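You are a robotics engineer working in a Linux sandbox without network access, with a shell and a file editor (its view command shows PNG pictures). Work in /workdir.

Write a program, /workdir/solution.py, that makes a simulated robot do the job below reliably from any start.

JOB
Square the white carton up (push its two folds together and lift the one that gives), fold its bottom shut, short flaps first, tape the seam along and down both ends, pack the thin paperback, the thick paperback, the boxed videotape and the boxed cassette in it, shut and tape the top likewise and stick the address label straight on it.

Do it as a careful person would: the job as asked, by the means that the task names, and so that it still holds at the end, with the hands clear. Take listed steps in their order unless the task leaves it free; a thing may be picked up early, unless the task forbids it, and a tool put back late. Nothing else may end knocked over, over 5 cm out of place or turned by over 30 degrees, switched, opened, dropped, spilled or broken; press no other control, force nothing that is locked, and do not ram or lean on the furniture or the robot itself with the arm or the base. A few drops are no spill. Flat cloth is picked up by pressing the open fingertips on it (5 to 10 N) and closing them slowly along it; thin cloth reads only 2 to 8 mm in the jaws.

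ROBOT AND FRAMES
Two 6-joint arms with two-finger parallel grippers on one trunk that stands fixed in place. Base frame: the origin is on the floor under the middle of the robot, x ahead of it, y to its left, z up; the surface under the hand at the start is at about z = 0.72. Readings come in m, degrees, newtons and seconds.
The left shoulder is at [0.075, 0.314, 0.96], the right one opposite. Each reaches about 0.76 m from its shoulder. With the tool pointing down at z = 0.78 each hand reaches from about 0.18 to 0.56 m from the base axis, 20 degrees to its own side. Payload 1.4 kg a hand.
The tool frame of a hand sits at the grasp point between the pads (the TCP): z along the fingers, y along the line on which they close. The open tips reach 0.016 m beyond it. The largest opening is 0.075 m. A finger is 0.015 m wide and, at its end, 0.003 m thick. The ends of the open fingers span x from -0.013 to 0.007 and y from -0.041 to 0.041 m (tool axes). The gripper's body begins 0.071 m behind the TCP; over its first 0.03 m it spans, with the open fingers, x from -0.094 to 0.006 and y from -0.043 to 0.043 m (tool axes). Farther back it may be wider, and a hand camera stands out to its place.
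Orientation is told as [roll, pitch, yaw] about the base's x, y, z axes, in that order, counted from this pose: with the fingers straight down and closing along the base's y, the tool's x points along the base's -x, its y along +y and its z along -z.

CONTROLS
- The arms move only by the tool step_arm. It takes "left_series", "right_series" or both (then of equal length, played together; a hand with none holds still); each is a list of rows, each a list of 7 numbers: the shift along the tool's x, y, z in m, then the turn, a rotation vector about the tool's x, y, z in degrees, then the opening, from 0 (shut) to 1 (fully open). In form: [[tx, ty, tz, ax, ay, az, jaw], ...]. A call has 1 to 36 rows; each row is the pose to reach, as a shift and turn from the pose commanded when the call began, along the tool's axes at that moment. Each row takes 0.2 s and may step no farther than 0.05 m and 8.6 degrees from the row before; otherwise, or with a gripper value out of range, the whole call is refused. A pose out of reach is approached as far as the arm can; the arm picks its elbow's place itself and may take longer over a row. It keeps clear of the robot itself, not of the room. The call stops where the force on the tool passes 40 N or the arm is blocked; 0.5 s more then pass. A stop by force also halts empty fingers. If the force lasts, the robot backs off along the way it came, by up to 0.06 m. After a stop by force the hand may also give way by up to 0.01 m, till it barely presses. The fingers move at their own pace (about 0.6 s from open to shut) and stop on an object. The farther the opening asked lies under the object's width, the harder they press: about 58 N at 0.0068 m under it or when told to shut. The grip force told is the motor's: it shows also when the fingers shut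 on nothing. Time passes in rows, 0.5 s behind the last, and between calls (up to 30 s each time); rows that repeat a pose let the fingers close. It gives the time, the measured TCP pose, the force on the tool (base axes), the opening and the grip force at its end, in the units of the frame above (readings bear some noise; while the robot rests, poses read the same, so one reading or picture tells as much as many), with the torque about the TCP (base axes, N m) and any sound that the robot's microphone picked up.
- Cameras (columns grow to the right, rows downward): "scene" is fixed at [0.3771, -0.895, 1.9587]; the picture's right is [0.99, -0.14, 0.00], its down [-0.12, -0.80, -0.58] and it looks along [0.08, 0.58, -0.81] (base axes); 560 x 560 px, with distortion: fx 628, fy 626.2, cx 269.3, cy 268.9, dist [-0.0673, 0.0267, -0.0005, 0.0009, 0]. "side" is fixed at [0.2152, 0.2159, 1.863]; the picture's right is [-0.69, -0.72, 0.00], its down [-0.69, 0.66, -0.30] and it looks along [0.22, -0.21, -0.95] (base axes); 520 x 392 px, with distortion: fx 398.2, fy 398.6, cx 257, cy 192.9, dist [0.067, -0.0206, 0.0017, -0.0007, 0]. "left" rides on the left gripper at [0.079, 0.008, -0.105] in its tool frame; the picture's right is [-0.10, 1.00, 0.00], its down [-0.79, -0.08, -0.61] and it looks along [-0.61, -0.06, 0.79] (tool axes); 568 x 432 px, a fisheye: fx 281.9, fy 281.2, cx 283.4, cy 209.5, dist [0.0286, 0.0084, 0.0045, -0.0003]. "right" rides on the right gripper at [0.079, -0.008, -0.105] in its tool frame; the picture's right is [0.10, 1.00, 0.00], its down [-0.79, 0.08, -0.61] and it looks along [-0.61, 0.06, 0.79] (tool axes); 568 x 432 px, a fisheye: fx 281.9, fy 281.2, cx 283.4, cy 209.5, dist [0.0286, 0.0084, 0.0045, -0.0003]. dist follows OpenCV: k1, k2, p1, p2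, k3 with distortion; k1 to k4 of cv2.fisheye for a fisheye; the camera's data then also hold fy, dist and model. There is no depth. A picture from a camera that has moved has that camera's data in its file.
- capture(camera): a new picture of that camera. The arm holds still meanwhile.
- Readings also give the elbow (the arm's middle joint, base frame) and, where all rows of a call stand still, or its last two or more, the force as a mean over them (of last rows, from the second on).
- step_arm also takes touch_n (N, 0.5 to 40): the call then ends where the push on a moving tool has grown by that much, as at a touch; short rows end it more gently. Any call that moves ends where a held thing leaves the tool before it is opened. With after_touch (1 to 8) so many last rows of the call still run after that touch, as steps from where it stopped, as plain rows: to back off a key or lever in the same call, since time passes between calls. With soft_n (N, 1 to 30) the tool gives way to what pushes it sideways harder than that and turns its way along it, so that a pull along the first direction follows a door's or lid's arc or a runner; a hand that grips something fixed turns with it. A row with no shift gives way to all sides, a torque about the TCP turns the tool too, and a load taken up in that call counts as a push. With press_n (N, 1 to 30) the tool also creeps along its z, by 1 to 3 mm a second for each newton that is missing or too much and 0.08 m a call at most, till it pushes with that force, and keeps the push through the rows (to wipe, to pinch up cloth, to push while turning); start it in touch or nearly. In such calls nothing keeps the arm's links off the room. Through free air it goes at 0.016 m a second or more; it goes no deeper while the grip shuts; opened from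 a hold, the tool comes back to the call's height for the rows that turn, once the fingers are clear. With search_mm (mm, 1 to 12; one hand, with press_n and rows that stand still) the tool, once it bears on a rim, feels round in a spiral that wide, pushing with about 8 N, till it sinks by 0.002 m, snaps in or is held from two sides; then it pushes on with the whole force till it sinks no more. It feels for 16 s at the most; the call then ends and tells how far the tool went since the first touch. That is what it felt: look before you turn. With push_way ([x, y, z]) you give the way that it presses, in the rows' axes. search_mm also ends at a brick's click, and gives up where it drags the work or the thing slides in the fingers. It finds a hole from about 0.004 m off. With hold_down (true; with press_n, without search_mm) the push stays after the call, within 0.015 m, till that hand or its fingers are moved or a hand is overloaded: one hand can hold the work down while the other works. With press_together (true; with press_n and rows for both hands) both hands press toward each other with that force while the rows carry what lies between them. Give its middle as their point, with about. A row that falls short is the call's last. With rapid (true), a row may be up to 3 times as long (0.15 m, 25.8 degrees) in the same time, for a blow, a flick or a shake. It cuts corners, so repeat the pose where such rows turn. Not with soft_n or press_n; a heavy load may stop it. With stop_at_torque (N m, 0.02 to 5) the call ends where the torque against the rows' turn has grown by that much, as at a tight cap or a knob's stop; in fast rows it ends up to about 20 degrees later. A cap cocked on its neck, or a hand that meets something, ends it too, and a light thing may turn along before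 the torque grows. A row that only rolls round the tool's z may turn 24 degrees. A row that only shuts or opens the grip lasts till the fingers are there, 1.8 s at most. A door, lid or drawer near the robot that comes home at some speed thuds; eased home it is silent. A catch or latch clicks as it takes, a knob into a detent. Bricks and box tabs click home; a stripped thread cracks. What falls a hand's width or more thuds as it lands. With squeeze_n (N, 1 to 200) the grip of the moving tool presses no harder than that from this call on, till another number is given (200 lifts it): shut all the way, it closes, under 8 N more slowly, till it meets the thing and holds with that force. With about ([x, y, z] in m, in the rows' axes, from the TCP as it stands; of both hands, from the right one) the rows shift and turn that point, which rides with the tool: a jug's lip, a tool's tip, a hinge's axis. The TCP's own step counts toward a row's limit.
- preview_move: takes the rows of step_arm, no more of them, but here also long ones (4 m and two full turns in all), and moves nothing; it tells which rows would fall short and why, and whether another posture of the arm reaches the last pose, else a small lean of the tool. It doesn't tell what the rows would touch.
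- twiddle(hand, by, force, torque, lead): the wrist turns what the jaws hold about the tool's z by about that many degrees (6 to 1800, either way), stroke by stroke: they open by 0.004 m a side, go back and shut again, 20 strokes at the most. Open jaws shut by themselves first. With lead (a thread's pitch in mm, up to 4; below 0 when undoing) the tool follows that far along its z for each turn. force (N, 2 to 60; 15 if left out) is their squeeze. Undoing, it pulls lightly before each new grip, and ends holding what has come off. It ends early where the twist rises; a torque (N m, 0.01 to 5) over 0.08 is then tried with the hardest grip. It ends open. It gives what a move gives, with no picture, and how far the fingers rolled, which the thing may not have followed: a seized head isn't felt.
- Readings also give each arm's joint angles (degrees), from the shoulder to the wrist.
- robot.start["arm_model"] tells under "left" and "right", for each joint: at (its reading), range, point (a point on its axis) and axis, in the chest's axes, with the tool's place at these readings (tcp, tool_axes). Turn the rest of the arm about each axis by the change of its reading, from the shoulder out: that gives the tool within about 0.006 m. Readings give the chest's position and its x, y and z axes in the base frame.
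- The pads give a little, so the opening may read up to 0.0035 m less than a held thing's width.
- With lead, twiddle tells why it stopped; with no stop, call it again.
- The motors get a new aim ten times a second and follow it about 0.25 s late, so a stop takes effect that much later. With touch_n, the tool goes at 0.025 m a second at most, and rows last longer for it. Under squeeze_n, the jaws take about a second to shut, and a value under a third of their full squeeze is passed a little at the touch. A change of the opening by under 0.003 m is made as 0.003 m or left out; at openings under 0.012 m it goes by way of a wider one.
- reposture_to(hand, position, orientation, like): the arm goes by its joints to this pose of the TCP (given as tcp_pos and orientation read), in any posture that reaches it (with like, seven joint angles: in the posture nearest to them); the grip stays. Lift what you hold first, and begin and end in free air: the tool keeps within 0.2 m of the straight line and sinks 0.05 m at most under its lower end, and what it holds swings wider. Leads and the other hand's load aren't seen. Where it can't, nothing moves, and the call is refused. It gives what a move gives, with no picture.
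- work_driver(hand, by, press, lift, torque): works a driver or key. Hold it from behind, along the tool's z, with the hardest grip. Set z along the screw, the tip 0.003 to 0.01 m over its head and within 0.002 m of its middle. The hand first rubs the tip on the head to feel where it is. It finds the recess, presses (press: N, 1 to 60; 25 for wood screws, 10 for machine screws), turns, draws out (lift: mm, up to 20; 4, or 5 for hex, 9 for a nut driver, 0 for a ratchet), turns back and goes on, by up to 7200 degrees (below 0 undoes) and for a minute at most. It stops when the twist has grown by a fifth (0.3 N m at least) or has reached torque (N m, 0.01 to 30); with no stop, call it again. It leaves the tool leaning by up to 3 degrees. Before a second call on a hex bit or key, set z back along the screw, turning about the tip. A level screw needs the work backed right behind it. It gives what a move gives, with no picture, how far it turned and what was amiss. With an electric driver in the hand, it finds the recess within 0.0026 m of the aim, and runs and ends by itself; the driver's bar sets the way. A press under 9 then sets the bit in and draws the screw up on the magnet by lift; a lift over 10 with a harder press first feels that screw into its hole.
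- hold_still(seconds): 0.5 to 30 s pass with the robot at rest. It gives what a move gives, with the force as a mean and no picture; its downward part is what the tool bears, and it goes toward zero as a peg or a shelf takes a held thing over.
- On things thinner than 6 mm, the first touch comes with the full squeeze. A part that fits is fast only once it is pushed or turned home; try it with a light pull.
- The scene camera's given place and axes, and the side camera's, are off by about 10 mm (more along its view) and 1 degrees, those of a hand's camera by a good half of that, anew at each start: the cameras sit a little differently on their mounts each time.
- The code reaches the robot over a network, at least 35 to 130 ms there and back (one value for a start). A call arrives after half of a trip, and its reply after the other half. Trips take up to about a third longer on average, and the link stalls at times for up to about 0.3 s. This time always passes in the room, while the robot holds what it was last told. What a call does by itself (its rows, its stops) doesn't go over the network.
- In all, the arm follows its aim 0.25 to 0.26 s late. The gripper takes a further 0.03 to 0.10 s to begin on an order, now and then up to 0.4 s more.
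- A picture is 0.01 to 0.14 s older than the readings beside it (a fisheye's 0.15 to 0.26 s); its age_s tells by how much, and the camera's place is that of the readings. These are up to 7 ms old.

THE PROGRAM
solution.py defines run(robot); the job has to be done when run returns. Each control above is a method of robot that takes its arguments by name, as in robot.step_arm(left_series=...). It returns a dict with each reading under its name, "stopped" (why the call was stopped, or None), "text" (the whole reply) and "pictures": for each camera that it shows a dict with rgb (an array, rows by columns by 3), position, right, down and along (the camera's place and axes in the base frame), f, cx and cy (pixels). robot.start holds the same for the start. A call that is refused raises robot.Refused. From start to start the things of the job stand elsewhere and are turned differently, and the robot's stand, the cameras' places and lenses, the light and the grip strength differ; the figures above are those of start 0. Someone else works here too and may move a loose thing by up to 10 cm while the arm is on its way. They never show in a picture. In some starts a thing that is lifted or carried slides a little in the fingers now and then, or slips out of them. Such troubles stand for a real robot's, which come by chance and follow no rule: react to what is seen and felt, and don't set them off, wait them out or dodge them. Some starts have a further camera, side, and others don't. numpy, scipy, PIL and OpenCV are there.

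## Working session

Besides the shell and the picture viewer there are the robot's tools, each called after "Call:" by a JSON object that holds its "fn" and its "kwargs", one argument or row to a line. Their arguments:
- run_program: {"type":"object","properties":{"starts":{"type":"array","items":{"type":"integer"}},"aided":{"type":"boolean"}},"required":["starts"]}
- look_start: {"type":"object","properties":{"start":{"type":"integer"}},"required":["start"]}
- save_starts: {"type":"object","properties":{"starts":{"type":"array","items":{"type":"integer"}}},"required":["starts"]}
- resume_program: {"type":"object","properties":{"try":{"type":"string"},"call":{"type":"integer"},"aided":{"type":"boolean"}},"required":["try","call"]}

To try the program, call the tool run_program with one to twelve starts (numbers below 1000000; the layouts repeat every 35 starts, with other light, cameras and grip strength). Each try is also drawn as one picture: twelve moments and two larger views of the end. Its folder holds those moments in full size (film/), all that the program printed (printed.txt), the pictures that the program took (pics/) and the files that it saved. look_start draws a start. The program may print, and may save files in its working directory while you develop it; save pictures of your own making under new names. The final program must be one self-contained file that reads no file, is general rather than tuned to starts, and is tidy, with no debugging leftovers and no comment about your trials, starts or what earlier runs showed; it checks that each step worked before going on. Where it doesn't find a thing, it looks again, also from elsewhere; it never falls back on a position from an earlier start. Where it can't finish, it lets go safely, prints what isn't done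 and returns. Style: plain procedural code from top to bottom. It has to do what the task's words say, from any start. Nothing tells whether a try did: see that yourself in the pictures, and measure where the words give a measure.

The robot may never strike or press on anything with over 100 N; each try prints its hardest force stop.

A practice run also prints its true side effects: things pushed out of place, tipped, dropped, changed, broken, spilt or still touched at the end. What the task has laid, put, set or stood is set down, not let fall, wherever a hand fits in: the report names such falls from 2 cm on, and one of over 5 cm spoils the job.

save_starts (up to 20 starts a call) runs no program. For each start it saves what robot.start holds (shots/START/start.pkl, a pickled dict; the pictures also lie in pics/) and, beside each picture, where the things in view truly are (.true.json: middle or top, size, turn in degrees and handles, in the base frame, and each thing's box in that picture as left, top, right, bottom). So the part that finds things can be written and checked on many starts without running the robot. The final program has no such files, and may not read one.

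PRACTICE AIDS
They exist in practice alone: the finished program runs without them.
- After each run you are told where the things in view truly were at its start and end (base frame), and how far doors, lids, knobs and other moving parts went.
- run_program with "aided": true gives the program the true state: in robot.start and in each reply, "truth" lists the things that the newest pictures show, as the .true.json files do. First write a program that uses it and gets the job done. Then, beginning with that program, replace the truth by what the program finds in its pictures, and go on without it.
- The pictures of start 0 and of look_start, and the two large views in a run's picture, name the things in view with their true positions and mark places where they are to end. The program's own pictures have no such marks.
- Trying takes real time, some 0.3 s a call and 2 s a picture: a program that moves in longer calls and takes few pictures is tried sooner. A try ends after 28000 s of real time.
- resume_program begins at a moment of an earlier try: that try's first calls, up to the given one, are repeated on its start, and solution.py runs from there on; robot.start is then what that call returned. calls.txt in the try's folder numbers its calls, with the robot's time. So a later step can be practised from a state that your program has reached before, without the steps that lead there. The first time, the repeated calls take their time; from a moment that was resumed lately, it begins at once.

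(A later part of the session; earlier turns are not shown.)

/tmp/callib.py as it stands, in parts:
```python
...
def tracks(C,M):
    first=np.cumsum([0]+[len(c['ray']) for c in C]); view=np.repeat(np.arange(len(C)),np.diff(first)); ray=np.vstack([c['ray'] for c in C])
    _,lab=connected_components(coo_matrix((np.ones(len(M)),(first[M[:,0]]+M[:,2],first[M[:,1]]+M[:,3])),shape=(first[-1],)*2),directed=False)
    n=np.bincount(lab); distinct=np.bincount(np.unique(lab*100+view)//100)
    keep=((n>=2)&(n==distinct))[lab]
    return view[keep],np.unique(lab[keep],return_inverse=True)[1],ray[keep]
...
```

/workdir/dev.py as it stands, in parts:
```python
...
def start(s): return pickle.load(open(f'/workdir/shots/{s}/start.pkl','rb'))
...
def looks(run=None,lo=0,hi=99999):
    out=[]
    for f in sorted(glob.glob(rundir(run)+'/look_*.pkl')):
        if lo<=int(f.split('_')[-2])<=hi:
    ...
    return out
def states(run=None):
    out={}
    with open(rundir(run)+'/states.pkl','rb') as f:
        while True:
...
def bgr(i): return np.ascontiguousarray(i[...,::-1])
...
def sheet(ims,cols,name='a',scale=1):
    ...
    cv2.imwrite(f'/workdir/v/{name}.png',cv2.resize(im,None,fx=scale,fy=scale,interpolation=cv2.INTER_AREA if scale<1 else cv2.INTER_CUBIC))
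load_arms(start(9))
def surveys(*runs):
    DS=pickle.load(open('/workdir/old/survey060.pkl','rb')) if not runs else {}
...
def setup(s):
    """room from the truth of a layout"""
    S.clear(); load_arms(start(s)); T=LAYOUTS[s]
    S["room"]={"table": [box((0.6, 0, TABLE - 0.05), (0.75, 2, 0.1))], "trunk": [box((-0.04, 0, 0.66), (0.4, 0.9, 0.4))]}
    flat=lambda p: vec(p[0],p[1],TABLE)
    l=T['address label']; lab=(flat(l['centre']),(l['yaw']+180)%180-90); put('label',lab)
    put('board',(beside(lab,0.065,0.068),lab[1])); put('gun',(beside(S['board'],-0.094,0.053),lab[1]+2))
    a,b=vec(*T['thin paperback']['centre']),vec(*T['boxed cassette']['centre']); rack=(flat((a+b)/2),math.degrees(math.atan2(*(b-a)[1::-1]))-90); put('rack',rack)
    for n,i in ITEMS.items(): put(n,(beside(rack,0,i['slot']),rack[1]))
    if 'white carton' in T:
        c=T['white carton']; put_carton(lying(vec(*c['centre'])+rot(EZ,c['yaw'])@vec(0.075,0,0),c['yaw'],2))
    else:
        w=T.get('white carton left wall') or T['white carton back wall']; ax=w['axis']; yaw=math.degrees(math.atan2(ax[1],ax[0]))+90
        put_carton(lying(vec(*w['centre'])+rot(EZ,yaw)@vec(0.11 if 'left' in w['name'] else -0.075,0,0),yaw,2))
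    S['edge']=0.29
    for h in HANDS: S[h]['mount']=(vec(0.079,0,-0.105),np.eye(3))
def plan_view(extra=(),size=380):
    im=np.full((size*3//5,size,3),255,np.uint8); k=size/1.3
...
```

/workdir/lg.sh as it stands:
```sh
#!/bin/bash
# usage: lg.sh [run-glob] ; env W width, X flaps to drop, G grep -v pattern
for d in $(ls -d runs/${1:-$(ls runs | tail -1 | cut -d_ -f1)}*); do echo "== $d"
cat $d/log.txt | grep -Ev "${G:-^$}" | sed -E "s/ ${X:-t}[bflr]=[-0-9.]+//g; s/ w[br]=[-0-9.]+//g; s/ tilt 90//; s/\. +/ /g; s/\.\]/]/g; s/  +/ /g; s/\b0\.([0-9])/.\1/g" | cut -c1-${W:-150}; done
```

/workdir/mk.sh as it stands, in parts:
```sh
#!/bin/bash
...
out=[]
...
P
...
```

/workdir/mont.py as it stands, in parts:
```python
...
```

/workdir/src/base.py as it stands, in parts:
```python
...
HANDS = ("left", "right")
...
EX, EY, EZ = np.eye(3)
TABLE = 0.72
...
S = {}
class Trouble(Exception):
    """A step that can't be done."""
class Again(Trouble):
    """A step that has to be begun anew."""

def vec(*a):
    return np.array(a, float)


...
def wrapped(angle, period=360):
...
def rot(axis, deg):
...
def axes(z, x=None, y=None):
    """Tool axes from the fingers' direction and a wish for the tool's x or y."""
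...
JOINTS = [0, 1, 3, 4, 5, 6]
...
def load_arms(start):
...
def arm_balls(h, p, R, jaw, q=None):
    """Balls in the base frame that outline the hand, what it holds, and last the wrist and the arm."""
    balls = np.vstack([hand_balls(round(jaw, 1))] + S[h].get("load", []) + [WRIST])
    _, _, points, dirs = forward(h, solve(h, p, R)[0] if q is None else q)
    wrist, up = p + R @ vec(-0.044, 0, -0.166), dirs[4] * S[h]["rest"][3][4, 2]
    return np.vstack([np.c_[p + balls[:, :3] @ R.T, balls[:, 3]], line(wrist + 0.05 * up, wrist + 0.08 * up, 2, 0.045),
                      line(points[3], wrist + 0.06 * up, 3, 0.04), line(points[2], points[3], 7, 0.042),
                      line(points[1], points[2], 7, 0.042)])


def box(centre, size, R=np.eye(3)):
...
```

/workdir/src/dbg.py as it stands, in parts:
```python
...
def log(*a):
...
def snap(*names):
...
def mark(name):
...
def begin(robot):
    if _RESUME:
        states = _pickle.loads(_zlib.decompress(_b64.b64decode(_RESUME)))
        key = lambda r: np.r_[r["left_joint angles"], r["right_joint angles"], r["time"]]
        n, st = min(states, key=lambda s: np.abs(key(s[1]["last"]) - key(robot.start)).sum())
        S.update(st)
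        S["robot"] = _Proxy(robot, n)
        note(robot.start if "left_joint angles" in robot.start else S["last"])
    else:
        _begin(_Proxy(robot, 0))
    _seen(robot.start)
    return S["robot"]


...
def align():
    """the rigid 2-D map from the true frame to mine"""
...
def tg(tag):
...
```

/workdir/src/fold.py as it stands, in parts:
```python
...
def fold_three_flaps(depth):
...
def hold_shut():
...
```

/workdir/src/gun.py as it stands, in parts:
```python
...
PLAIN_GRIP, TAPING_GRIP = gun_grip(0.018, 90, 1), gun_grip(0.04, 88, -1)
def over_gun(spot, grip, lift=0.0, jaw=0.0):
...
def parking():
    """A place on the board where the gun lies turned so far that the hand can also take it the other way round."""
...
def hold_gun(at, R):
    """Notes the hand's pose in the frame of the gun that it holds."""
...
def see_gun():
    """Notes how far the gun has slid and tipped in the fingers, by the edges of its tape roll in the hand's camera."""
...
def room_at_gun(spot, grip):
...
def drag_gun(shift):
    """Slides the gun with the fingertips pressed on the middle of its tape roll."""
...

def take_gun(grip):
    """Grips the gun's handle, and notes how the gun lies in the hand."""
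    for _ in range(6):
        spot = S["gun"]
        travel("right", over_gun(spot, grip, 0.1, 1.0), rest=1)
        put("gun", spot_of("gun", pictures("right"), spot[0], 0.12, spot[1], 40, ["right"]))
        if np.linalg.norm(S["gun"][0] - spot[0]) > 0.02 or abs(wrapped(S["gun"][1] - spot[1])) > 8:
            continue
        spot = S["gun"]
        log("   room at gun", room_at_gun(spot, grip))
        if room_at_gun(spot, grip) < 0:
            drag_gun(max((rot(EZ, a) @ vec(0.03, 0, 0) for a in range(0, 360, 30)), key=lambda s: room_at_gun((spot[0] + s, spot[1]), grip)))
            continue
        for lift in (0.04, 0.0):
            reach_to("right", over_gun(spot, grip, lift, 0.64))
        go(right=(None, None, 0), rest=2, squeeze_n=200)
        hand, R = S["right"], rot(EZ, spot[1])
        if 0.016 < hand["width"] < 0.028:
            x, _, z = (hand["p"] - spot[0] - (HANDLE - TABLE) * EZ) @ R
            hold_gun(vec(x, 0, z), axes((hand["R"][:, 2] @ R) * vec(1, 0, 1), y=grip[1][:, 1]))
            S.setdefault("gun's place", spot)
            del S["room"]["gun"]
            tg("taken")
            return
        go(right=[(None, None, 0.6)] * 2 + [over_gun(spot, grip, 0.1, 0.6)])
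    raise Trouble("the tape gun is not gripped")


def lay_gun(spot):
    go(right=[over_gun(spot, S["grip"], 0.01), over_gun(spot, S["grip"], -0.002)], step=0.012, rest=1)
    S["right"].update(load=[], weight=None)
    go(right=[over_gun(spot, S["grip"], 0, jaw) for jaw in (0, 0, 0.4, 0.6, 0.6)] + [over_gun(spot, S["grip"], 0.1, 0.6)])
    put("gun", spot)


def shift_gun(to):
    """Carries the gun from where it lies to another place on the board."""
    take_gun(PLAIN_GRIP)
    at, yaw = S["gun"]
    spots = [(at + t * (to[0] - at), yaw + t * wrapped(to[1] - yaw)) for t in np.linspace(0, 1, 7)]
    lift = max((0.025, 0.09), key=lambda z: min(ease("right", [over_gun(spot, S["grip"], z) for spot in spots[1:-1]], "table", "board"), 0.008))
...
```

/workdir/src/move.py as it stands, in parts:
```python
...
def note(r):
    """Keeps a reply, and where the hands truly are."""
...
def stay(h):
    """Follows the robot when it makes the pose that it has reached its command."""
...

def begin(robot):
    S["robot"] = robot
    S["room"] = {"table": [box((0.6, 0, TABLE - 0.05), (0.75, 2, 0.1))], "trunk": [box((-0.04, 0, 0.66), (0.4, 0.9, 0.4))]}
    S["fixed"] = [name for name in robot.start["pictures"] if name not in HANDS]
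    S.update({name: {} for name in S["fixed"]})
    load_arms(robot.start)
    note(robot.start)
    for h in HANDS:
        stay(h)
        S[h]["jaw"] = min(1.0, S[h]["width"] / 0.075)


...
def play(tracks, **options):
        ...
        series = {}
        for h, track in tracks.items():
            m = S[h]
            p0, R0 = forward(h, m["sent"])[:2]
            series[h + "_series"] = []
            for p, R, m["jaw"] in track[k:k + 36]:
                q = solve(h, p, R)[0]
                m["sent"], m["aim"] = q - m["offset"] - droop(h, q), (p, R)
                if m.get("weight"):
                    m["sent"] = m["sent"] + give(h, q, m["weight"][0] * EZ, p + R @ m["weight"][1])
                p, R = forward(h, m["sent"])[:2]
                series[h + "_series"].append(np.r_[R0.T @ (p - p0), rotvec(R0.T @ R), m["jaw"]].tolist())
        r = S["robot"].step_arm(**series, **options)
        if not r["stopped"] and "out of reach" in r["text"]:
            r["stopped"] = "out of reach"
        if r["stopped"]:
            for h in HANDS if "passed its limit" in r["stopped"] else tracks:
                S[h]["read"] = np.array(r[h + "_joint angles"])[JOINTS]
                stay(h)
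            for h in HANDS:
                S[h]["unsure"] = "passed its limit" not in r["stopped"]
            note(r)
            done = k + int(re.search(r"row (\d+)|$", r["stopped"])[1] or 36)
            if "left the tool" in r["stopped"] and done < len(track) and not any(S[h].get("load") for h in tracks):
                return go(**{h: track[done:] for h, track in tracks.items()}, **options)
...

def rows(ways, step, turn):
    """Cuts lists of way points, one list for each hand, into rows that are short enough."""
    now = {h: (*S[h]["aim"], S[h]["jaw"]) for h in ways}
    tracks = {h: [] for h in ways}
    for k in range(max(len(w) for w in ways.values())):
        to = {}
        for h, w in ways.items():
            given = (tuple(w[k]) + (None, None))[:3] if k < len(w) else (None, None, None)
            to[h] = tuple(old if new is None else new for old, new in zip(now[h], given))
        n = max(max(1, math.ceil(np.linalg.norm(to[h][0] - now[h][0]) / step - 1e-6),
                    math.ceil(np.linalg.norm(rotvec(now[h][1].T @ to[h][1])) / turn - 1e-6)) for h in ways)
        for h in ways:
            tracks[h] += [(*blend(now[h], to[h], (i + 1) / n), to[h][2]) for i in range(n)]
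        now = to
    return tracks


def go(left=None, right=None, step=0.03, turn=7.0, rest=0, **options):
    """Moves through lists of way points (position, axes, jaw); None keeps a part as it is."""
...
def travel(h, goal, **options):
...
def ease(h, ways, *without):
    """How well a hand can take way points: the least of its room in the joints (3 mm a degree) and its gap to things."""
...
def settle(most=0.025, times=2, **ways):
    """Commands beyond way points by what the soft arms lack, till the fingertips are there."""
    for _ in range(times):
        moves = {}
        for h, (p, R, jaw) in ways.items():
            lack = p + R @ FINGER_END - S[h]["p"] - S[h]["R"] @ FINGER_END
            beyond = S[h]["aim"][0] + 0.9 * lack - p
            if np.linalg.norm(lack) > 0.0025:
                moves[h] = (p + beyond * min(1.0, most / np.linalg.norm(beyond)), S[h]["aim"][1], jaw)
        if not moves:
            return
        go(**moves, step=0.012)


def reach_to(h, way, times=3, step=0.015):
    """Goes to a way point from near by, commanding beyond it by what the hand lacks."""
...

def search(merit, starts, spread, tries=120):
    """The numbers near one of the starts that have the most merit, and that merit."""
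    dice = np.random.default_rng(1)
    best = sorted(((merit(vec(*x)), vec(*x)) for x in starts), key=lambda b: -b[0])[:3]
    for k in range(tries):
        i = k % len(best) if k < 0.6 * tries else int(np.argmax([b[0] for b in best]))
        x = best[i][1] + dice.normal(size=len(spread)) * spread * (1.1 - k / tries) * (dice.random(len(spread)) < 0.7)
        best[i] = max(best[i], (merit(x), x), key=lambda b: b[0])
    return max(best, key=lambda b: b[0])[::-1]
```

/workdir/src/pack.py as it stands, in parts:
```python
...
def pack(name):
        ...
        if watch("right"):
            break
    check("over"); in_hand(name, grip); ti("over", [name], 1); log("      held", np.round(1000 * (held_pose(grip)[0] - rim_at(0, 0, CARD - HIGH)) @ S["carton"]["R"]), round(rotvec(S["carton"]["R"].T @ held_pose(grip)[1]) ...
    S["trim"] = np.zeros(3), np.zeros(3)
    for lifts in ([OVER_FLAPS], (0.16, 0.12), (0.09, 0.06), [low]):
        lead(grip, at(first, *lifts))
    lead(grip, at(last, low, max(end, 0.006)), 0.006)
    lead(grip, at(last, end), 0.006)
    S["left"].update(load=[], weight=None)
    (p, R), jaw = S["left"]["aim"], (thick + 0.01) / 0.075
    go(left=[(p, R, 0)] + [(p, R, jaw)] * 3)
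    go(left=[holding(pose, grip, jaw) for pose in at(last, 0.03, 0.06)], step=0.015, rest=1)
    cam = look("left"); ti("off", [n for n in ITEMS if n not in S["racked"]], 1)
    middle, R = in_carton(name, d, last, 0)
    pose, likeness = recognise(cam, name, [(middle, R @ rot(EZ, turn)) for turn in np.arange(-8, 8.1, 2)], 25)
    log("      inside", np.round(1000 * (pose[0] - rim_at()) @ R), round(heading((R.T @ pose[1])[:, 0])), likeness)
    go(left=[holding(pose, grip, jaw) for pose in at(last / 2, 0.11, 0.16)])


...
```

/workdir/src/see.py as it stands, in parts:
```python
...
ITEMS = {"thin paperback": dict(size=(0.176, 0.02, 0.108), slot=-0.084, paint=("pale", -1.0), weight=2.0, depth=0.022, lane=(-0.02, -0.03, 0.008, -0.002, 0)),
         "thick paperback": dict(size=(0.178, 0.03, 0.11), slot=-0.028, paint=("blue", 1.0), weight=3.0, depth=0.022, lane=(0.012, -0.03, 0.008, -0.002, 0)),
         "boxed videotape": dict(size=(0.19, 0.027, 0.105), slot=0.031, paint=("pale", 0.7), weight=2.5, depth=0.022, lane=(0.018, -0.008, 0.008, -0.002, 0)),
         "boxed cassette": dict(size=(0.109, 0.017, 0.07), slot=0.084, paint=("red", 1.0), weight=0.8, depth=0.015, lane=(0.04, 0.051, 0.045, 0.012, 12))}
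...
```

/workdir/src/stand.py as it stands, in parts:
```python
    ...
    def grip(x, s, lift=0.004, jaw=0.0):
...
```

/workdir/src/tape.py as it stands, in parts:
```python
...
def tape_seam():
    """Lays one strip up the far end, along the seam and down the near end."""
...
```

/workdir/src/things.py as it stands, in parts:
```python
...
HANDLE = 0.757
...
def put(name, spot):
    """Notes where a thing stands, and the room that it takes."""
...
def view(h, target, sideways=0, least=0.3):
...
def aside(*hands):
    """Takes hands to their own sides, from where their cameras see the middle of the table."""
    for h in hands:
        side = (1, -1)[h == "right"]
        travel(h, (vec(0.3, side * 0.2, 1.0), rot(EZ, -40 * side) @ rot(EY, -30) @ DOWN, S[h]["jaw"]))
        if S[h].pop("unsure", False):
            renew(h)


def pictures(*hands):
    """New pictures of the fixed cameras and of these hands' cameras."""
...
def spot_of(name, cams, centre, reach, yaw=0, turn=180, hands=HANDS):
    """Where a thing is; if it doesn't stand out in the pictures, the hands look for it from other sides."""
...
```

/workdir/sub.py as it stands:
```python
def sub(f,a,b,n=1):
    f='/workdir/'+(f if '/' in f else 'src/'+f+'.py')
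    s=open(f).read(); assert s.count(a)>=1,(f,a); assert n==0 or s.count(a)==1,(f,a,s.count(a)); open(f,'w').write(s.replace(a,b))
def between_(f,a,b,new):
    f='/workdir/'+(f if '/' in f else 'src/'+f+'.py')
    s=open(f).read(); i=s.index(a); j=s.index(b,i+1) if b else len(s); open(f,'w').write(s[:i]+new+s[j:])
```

Call:
{"fn": "resume_program", "kwargs": {
  "try": "087_start6",
  "call": 219,
  "aided": true
}}

```text
start 6: the program crashed; ended at 453 s after 71 calls; force stops 3, the hardest at 46 N; side effects: post carton back bottom is still touched; picture: runs/090_start6/film.png
truly, at the start (base frame, m): white carton middle [0.381, 0.2, 0.722], turned 13.0 degrees; thin paperback middle [0.46, 0.446, 0.782], turned 126.0 degrees; white carton inside top [0.393, 0.145, 0.798], turned 13.0 degrees; thick paperback middle [0.427, 0.491, 0.783], turned 126.0 degrees; boxed videotape middle [0.392, 0.539, 0.78], turned 126.0 degrees; boxed cassette middle [0.36, 0.582, 0.763], turned 126.0 degrees; address label middle [0.381, -0.376, 0.803], turned -79.0 degrees; label feeder middle [0.407, -0.371, 0.765], turned -79.0 degrees; blue tape gun middle [0.415, -0.224, 0.757], turned 13.0 degrees; taping board middle [0.431, -0.296, 0.724], turned -79.0 degrees; order rack middle [0.411, 0.513, 0.735], turned 126.0 degrees; orange t-shirt middle [0.741, -0.402, 0.752], its own corners (two of the hem, then the upper outer ends) [[0.745, -0.481, 0.721], [0.737, -0.409, 0.721], [0.839, -0.353, 0.721], [0.664, -0.457, 0.721]], the middle of its top edge [0.763, -0.318, 0.725], 20% lying open; white carton left top flap middle [0.326, 0.288, 0.728], turned to 0.0 degrees (shut 90.0, open 0.0); white carton front top flap middle [0.359, 0.299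, 0.722], turned to 0.0 degrees (shut 90.0, open 0.0); white carton left bottom flap middle [0.368, 0.098, 0.728], turned to 0.0 degrees (shut 90.0, open 0.0); white carton front bottom flap middle [0.403, 0.101, 0.722], turned to 0.0 degrees (shut 90.0, open 0.0)
truly, at the end (base frame, m): white carton middle [0.379, -0.063, 0.859], turned -41.0 degrees; thin paperback middle [0.461, 0.446, 0.782], turned 115.0 degrees; white carton inside top [0.431, -0.005, 0.914], turned -41.0 degrees; thick paperback middle [0.428, 0.491, 0.783], turned 120.0 degrees; boxed videotape middle [0.392, 0.539, 0.78], turned 126.0 degrees; boxed cassette middle [0.361, 0.582, 0.763], turned 135.0 degrees; address label middle [0.381, -0.376, 0.803], turned -79.0 degrees; white carton left bottom flap middle [0.376, 0.043, 0.919], turned to 85.3 degrees (shut 90.0, open 0.0); white carton back bottom flap middle [0.467, 0.033, 0.947], turned to 41.2 degrees (shut 90.0, open 0.0); blue tape gun middle [0.308, -0.198, 0.757], turned -5.0 degrees; white carton left wall middle [0.347, 0.068, 0.857], turned to 89.2 degrees (shut 90.0, open 0.0); white carton front bottom flap middle [0.392, -0.049, 0.956], turned to 26.8 degrees (shut 90.0, open 0.0); white carton back wall middle [0.482, 0.05, 0.855], turned to 90.8 degrees (shut 90.0, open 0.0); white carton right bottom flap middle [0.487, -0.054, 0.918], turned to 86.9 degrees (shut 90.0, open 0.0); white carton front top flap middle [0.378, -0.065, 0.758], turned to 1.4 degrees (shut 90.0, open 0.0); taping board middle [0.431, -0.296, 0.724], turned -79.0 degrees
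truly, parts that move: white carton left top flap turns from 90 (shut) to 0 (open) degrees: 0 at the start, -6.3 to 0.3 on the way, -0.9 at the end; white carton front top flap turns from 90 (shut) to 0 (open) degrees: 0 at the start, -1.2 to 1.7 on the way, 1.4 at the end; white carton left bottom flap turns from 90 (shut) to 0 (open) degrees: 0 at the start, -0.3 to 108.2 on the way, 85.3 at the end; white carton front bottom flap turns from 90 (shut) to 0 (open) degrees: 0 at the start, -3.2 to 50.5 on the way, 26.8 at the end; white carton left wall turns from 90 (shut) to 0 (open) degrees: 2 at the start, 2 to 135 on the way, 89.2 at the end; white carton back wall turns from 90 (shut) to 0 (open) degrees: 178 at the start, 45 to 178 on the way, 90.8 at the end; white carton back top flap turns from 90 (shut) to 0 (open) degrees: 0 at the start, -45.8 to 3.1 on the way, -24.2 at the end; white carton back bottom flap turns from 90 (shut) to 0 (open) degrees: 0 at the start, -16.3 to 70.1 on the way, 41.2 at the end
Traceback (most recent call last):
  File "solution.py", line 2214, in run
    fetch_gun()
    ~~~~~~~~~^^
  File "solution.py", line 1559, in fetch_gun
    take_gun(TAPING_GRIP)
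    ~~~~~~~~^^^^^^^^^^^^^
  File "solution.py", line 1534, in take_gun
    raise Trouble("the tape gun is not gripped")
<run_path>.Trouble: the tape gun is not gripped
```

```bash
cd /workdir && W=200 ./lg.sh
```

```text
== runs/090_start6
 parking [-.1999 -.0059 41.461 ] .02
 find gun [ .333 -.308] 24.2 .26
 find gun [ .332 -.306] 23.2 .28
 room at gun -.0146
[dragged] t=388.2 
 r p=[ .4365 -.1893 .8036] err=[ 9 -14 8] rerr=[-4 -3 -0] F=[-2 -4.6 16.7] w=.0 q=[ 15 32 106 27 86 -7]
 find gun [ .336 -.261] 23.0 .27
 room at gun .018
 G taken n 240 handle [ 336 -262 757] 23.0 0 w .0219 grip [19 0 -3] true [19 2 -3] rot [ 0 -.1 .5] err [0 1 1] q [ 11 35 117 29 90 -12]
 G carried .025 n 242 handle [ 246 -328 757] 51.0 0 w .0216 grip [19 0 -3] true [13 1 22] rot [ 0 -1.3 .1] err [ 4 8 -1] q [ 4 10 147 23 89 -47]
 !! call 243 step_arm stopped in row 4 (right hand): the force on the tool passed its limit at 43 N (the readings are from after the stop); the commanded pose is now the me
 !! call 244 step_arm stopped in row 2 (right hand): the force on the tool passed its limit at 46 N (the readings are from after the stop); the commanded pose is now the me
 find gun [ .244 -.339] 53.7 .14
 room at gun .0194
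 !! call 252 step_arm stopped in row 18 (right hand): the force on the tool passed its limit at 40 N (the readings are from after the stop); the commanded pose is now the m
 find gun [ .25 -.297] 19.0 .09
 find gun [ .231 -.244] -5.0 .22
 find gun [ .222 -.245] -4.0 .2
 room at gun -.0399
[dragged] t=438.3 out of reach
 r p=[ .1982 -.2811 .9329] err=[0 0 0] rerr=[0 0 0] F=[-1.6 -.9 1.3] w=.0 q=[ 0 -58 149 57 92 31]
 find gun [ .222 -.245] -4.5 .21
 find gun [ .222 -.245] -4.5 .21
 room at gun -.0394
[dragged] t=451.5 
 r p=[ .3316 -.1891 .8035] err=[21 -5 7] rerr=[-3 -5 1] F=[ 4.5 -2.6 10.6] w=.0 q=[ 21 15 131 21 93 24]
```

```bash
cd /workdir && for s in 0 3 4; do echo start $s; grep -E "see gun| G |in hand|~~" runs/087_start$s/log.txt | grep -v "rip\|snap" | cut -c1-150 | sed -E 's/\. +/ /g; s/\.\]/]/g; s/  +/ /g; s/ handle .* w / w /; s/ err .*//' | tr '\n' ';' | sed 's/see gun//g; s/in hand/ih/g'; echo; done; cat > /tmp/b.py <<'E'
exec(open('/workdir/dev.py').read())
st=states('090_start6')
for k in (240,241,242,243,244):
    if k in st: print(k, [l for l in st[k]['last']['text'].split('\n') if l.startswith(('right_t','right_w','right_g','right_o','heard','time')) ])
L=looks('090_start6',241,242); sheet([bgr(c['rgb']) for c in L],1)
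E
python3 /tmp/b.py
```

```text
start 0
  [-0.1 -1.2 -0.3] 0.6153 0.0218;  [-0 -1.1 -0.2] 0.6067 0.0218;  [ 0.6 -1.2 -0.5] 0.5935 0.0218;  [-0.5 -1.2 0.3] 0.646 0.0218;  [ 0.1 -1.2 -0.1] 0.6426 0.0218;  [-4.2 -0.5 0.1] 0.6586 0.0218;  [-0.3 -1.2 -5.4] 0.6654 0.0218; ih 0.7204 0.7268 [-3 -1 0] [0 0 0]; ih 0.309 0.7135 [-4 -1 -4] [0 4 0]; ih 0.751 0.784 [-2 -3 -0] [0 0 0]; ih 0.1796 0.6189 [-3 -3 -4] [ 0 4 -0]; ih 0.6414 0.5725 [-2 2 0] [0 0 0]; ih 0.0906 0.2756 [-8 3 -6] [ 0 6 -0]; ih 0.1185 0.6744 [-0 4 2] [0 0 0]; ih 0.1413 0.592 [-1 3 2] [0 0 0];  [-1.7 -1.3 0.1] 0.6344 0.0218;  [ 0.6 -1.2 -0.7] 0.5139 0.0218;  [-0.4 -1.2 0.3] 0.5269 0.0218;  [ 0.1 -1.2 -0.2] 0.6502 0.0218;  [ 0.5 -1.4 -0.5] 0.6317 0.0218;  [-0.3 -0.3 -0.1] 0.6464 0.0218;  [-1.1 -0.9 -3.5] 0.6739 0.0218;
start 3
  [-1.1 -1 -0.2] 0.5746 0.0218;  [-0.3 -0.9 -0 ] 0.6111 0.0218;  [ 1 -1.1 -0.9] 0.6107 0.0218;  [-0.5 -1.1 0.6] 0.5929 0.0218;  [-0.2 -0.5 0.4] 0.5747 0.0218;  [-0 0.1 -0.3] 0.5898 0.0218;  [-1.6 0.1 1.2] 0.5727 0.0218; ih 0.0633 0.5735 [3 5 4] [0 0 0]; ih 0.0507 0.5479 [3 5 4] [0 0 0]; ih 0.1529 0.4744 [4 4 4] [0 0 0]; ih 0.1634 0.512 [-2 4 2] [0 2 0]; ih 0.1712 0.3767 [4 6 4] [0 0 0]; ih 0.1884 0.3323 [-1 6 2] [0 0 0]; ih 0.2296 0.6654 [1 4 2] [0 0 0]; ih 0.2422 0.6071 [-3 4 1] [-0 2 0];  [-2 0.3 0.7] 0.6027 0.0218;  [ 0.8 -0.3 -1.1] 0.6343 0.0218;  [ 0.1 -0.3 -0.1] 0.6152 0.0218;  [-0.5 -0.5 0.7] 0.5891 0.0218;  [ 0.5 -0.5 -0.3] 0.5982 0.0218;  [-1.1 0.7 1.6] 0.6015 0.0218;  [ 0.3 -0.1 -0.4] 0.6123 0.0218;
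start 4
  [ 0.8 -0.8 -1.4] 0.615 0.0218;  [ 1.8 -1.1 -2.1] 0.5582 0.0218;  [-0.6 -1 0.6] 0.5667 0.0218;  [-0.2 -1.1 -0 ] 0.6149 0.0218;  [-1.4 -0.3 1.5] 0.604 0.0218;  [ 0.8 0.1 -1.3] 0.6239 0.0218;  [-0.1 -0.2 0.2] 0.6126 0.0218; ih 0.514 0.5216 [-3 -1 -2] [0 0 0]; ih 0.5717 0.5715 [ 0 -2 0] [0 0 0]; ih 0.4504 0.6367 [-2 -2 -2] [0 0 0]; ih 0.1827 0.7572 [-2 -2 -2] [0 0 0]; ih 0.1562 0.2872 [-3 -6 -0] [0 0 0]; ih 0.0683 0.2325 [-2 -6 0] [0 0 0]; ih 0.0416 0.332 [ -8 6 -18] [ 0 24 -0]; ih 0.0579 0.3328 [ 5 -6 0] [0 0 0];  [ 1.9 -1.3 -3.6] 0.6123 0.0218;  [ 0.4 -1.4 -0.4] 0.5402 0.0218;  [-0.4 -1.3 0.4] 0.5341 0.0218;  [ 0.2 -1.4 -0.4] 0.6013 0.0218;  [-0.9 -0.6 1.1] 0.5955 0.0218;  [ 0.3 0.1 -0.6] 0.6162 0.0218;  [-0 -0.2 0.1] 0.618 0.0218;
240 ['time: 396.9', 'right_tcp_pos: [0.3507, -0.2552, 0.7527]', 'right_orientation: [1.1, 0.6, 24.9]', 'right_wrist_force: [-2.1, -1.1, 2.2]', 'right_wrist_torque: [-0.02, -0.12, 0.03]', 'right_width: 0.0219', 'right_grasp_force: 55.9']
241 ['time: 400.3', 'right_tcp_pos: [0.2508, -0.3193, 0.7773]', 'right_orientation: [0.9, -1.2, 53.1]', 'right_wrist_force: [3.2, 2.3, 1.0]', 'right_wrist_torque: [0.02, 0.2, -0.14]', 'right_width: 0.0216', 'right_grasp_force: 56.2']
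242 ['time: 400.3', 'right_tcp_pos: [0.2508, -0.3193, 0.7773]', 'right_orientation: [0.9, -1.2, 53.1]', 'right_wrist_force: [3.2, 2.3, 1.0]', 'right_wrist_torque: [0.02, 0.2, -0.14]', 'right_width: 0.0216', 'right_grasp_force: 56.2']
243 ['time: 401.6', 'right_tcp_pos: [0.2474, -0.3237, 0.7688]', 'right_orientation: [1.0, 0.2, 53.8]', 'right_wrist_force: [1.9, -0.3, 6.9]', 'right_wrist_torque: [0.2, -0.14, -0.05]', 'right_width: 0.0216', 'right_grasp_force: 55.7']
244 ['time: 403.0', 'right_tcp_pos: [0.247, -0.3246, 0.7686]', 'right_orientation: [1.1, 0.5, 53.7]', 'right_wrist_force: [-0.2, 1.2, 10.8]', 'right_wrist_torque: [0.2, -0.55, 0.05]', 'right_width: 0.0216', 'right_grasp_force: 55.7']
```

```bash
cd /workdir && python3 - <<'E'
exec(open('/workdir/sub.py').read())
between_('move','        if r["stopped"]:\n','def rows(','''        for h in (HANDS if "passed its limit" in r["stopped"] else tracks) if r["stopped"] else ():
            S[h]["read"] = np.array(r[h + "_joint angles"])[JOINTS]
            stay(h)
        note(r)
        for h in HANDS:
            S[h]["unsure"] |= bool(r["stopped"]) and "passed its limit" not in r["stopped"]
            if S[h]["load"] and (S[h]["width"] < 0.008 or f"({h} hand): the held thing left" in (r["stopped"] or "")):
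                S[h].update(load=[], weight=None)
                raise Dropped(f"the {h} hand lost what it held")
        if r["stopped"]:
            done = k + int(re.search(r"row (\\d+)|$", r["stopped"])[1] or 36)
            if "left the tool" in r["stopped"] and done < len(track):
                return go(**{h: track[done:] for h, track in tracks.items()}, **options)
            break
    return r


''')
sub('move','''        S[h]["jaw"] = min(1.0, S[h]["width"] / 0.075)''','''        S[h].update(jaw=min(1.0, S[h]["width"] / 0.075), load=[], weight=None, unsure=False)''')
sub('move','if m.get("weight"):','if m["weight"]:')
sub('base','S[h].get("load", [])','S[h]["load"]')
sub('base','''def vec(*a):''','''class Dropped(Again):
    """A thing has slipped out of the fingers."""


def vec(*a):''')
sub('move','''    stay(h)
    note(r)


def begin''','''    stay(h)
    note(r)
    S[h]["unsure"] = False


def begin''')
sub('things','if S[h].pop("unsure", False):','if S[h]["unsure"]:')
sub('move','''        if not moves:
            return
        go(**moves, step=0.012)
''','''        if not moves or S["last"]["stopped"]:
            return
        go(**moves, step=0.012)
''')
sub('move','''def search(merit''','''def let_go(h, jaw, *shifts):
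    """Opens a hand where it is, and draws it away."""
    S[h].update(load=[], weight=None)
    p, R = S[h]["aim"]
    go(**{h: [(p, R)] + [(p, R, jaw)] * 3 + [(p + shift,) for shift in shifts]}, step=0.02)


def withdraw():
    """Lets the hands go slack and lifts them off whatever they touch."""
    for h in HANDS:
        go(**{h: (S[h]["p"], S[h]["R"])}, step=0.02)
        if not S[h]["load"]:
            let_go(h, min(1.0, S[h]["width"] / 0.075 + 0.25), 0.03 * (EZ - S[h]["R"][:, 2]))


def search(merit''')
between_('gun','def take_gun',None,'''def take_gun(grip):
    """Grips the gun's handle, and notes how the gun lies in the hand."""
    hand = S["right"]
    for _ in range(6):
        old = S["gun"]
        travel("right", over_gun(old, grip, 0.1, 1.0), rest=1)
        put("gun", spot_of("gun", pictures("right"), old[0], 0.12, old[1], 40, ["right"]))
        at, yaw = spot = S["gun"]
        log("   room at gun", room_at_gun(spot, grip))
        if grip is TAPING_GRIP and room_at_gun(spot, grip) < 0:
            raise Again("the tape gun lies the wrong way")
        if np.linalg.norm(at - old[0]) > 0.02 or abs(wrapped(yaw - old[1])) > 8:
            continue
        if room_at_gun(spot, grip) < 0:
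            drag_gun(max((rot(EZ, a) @ vec(0.03, 0, 0) for a in range(0, 360, 30)), key=lambda shift: room_at_gun((at + shift, yaw), grip)))
            continue
        for lift in (0.04, 0.0):
            reach_to("right", over_gun(spot, grip, lift, 0.64))
        go(right=(None, None, 0), rest=2, squeeze_n=200)
        x, _, z = (hand["p"] - at - (HANDLE - TABLE) * EZ) @ rot(EZ, yaw)
        if 0.016 < hand["width"] < 0.028 and z < 0.006:
            hold_gun(vec(x, 0, z), axes((hand["R"][:, 2] @ rot(EZ, yaw)) * vec(1, 0, 1), y=grip[1][:, 1]))
            S.setdefault("gun's place", spot)
            del S["room"]["gun"]
            tg("taken")
            return
        let_go("right", 0.6, 0.08 * EZ)
    raise Trouble("the tape gun is not gripped")


def lay_gun(spot):
    go(right=[over_gun(spot, S["grip"], 0.025), over_gun(spot, S["grip"], -0.002)], step=0.008, rest=1)
    let_go("right", 0.6, 0.1 * EZ)
    put("gun", spot)


def shift_gun(to):
    """Carries the gun from where it lies to another place on the board."""
    take_gun(PLAIN_GRIP)
    at, yaw = S["gun"]
    spots = [(at + t * (to[0] - at), yaw + t * wrapped(to[1] - yaw)) for t in np.linspace(0, 1, 7)]
    lift = max((0.025, 0.09), key=lambda z: min(ease("right", [over_gun(spot, S["grip"], z) for spot in spots[1:-1]], "table", "board"), 0.008))
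    go(right=[over_gun(spot, S["grip"], lift) for spot in spots], step=0.02)
    snap("right"); tg("carried %g" % lift)
    lay_gun(to)


def recover_gun():
    """Looks for the gun below the hand from which it has slipped."""
    if "gun" not in S["room"]:
        hand, (at, R) = S["right"], S["grip"]
        R = hand["R"] @ R.T
        below = (hand["p"] - R @ at) * vec(1, 1, 0) + TABLE * EZ
        put("gun", spot_of("gun", pictures() + [view("right", below)], below, 0.25, hands=["right"]))


def park_gun():
    recover_gun()
    if "parking" not in S:
        S["parking"] = parking()
    if room_at_gun(S["gun"], TAPING_GRIP) < 0.003:
        shift_gun(S["parking"])


def fetch_gun():
    take_gun(TAPING_GRIP)
    go(right=over_gun(S["gun"], S["grip"], 0.1), step=0.02, rest=1)
    see_gun(); tg("lifted")


def return_gun():
    recover_gun()
    shift_gun(S["gun's place"])
''')
sub('pack','''    S["left"].update(load=[], weight=None)
    (p, R), jaw = S["left"]["aim"], (thick + 0.01) / 0.075
    go(left=[(p, R, 0)] + [(p, R, jaw)] * 3)
''','''    jaw = (thick + 0.01) / 0.075
    let_go("left", jaw)
''')
open('/workdir/exp/f1.py','w').write('''

def tape_end():
    park_gun(); mark("parked")
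    hold_shut(); mark("held")
    fetch_gun()
    tape_seam()


def shut_and_tape(end, depth):
    return [(f"near {end} flap", crease_near_flap), (f"three {end} flaps", lambda: fold_three_flaps(depth)), (f"last {end} flap", crease_long_flaps),
            (f"{end} taped", tape_end)]


def run(robot):
    robot = begin(robot)
    stages = [("found", find_things), ("square", square_up), ("stood", stand_up), *shut_and_tape("bottom", 0.024), ("laid", lay_down), ("turned", stand_up),
              *[(name, pack_next) for name in ITEMS], *shut_and_tape("top", 0.012), ("gun back", return_gun), ("label", stick_label)]
    done = S.setdefault("done", [])
    last = max([-1] + [k for k, (name, _) in enumerate(stages) if name in done])
    for name, stage in stages[last + 1:]:
        for k in range(4):
            try:
                stage()
                break
            except Again as why:
                log("   AGAIN", name, why)
                withdraw()
        else:
            raise Trouble(name)
        done.append(name)
        if name == "found":
            align()
        mark(name)
''')
sub('dbg','''        S.update(st)
''','''        S.update(st)
        S["room"].setdefault("trunk", [box((-0.04, 0, 0.66), (0.4, 0.9, 0.4))])
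        for h in HANDS:
            S[h] = {**dict(load=[], weight=None, unsure=False), **S[h]}
''')
sub('./dev.py',"load_arms(start(9))","load_arms(start(9))\nfor _h in HANDS: S[_h].update(load=[],weight=None)")
sub('./dev.py',"np.eye(3))\ndef plan_view","np.eye(3)); S[h].update(load=[],weight=None)\ndef plan_view")
E
RES="085_start2:46 087_start5:29" ./mk.sh exp/f1.py && python3 dry.py
```

```text
         ~~~~~~~~^^^
  File "/workdir/solution.py", line 2277, in run
    stage()
    ~~~~~^^
  File "/workdir/solution.py", line 1172, in square_up
    raise Trouble("the carton is not squared up")
Trouble: the carton is not squared up

dry 0: calls 73 pictures 40 sim 211s cpu 3s done ['found']
         ~~~~~~~~^^^
  File "/workdir/solution.py", line 2277, in run
    stage()
    ~~~~~^^
  File "/workdir/solution.py", line 1172, in square_up
    raise Trouble("the carton is not squared up")
Trouble: the carton is not squared up

   push_folds:1103<square_up:1164 l room 29 boxed videotape 3
dry 1: calls 73 pictures 40 sim 173s cpu 4s done ['found']
```

```bash
cd /workdir && ls && wc -l src/*.py exp/f1.py && cat exp/f1.py && cat mk.sh
```

```text
dev.py
dry.py
dry_extra.py
exp
last.sh
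lg.sh
mk.sh
mont.py
old
pics
runs
shots
solution.py
src
st.py
start0
sub.py
summ.py
two.sh
txt.sh
v
   213 src/base.py
    95 src/calib.py
    71 src/cam.py
   127 src/carton.py
   208 src/dbg.py
   154 src/fold.py
   155 src/gun.py
    64 src/label.py
   256 src/move.py
   216 src/pack.py
    95 src/see.py
   177 src/square.py
   122 src/stand.py
    92 src/tape.py
   138 src/things.py
    69 src/turn.py
    34 exp/f1.py
  2286 total


def tape_end():
    park_gun(); mark("parked")
    hold_shut(); mark("held")
    fetch_gun()
    tape_seam()


def shut_and_tape(end, depth):
    return [(f"near {end} flap", crease_near_flap), (f"three {end} flaps", lambda: fold_three_flaps(depth)), (f"last {end} flap", crease_long_flaps),
            (f"{end} taped", tape_end)]


def run(robot):
    robot = begin(robot)
    stages = [("found", find_things), ("square", square_up), ("stood", stand_up), *shut_and_tape("bottom", 0.024), ("laid", lay_down), ("turned", stand_up),
              *[(name, pack_next) for name in ITEMS], *shut_and_tape("top", 0.012), ("gun back", return_gun), ("label", stick_label)]
    done = S.setdefault("done", [])
    last = max([-1] + [k for k, (name, _) in enumerate(stages) if name in done])
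    for name, stage in stages[last + 1:]:
        for k in range(4):
            try:
                stage()
                break
            except Again as why:
                log("   AGAIN", name, why)
                withdraw()
        else:
            raise Trouble(name)
        done.append(name)
        if name == "found":
            align()
        mark(name)
#!/bin/bash
# usage: [RES="run:call run:call"] mk.sh exp/file.py   (sources listed in src/ORDER)
f=$1; shift
cat $(sed 's#.*#src/&.py#' src/ORDER) src/dbg.py > solution.py
if [ -n "$RES" ]; then python3 - >> solution.py <<P
import pickle,glob,base64,zlib
out=[]
for item in "$RES".split():
    run,call=item.split(':')
    d=(glob.glob('runs/'+run) or glob.glob('runs/'+run+'_*'))[0]; best=None
    with open(d+'/states.pkl','rb') as f:
        while True:
            try: n,st=pickle.load(f)
            except EOFError: break
            if n==int(call) and not best: best=(n,st)
    assert best, item
    out.append(best)
print('_RESUME = "%s"'%base64.b64encode(zlib.compress(pickle.dumps(out))).decode())
P
fi
cat $f >> solution.py
python3 -c "import ast;ast.parse(open('solution.py').read())"
```

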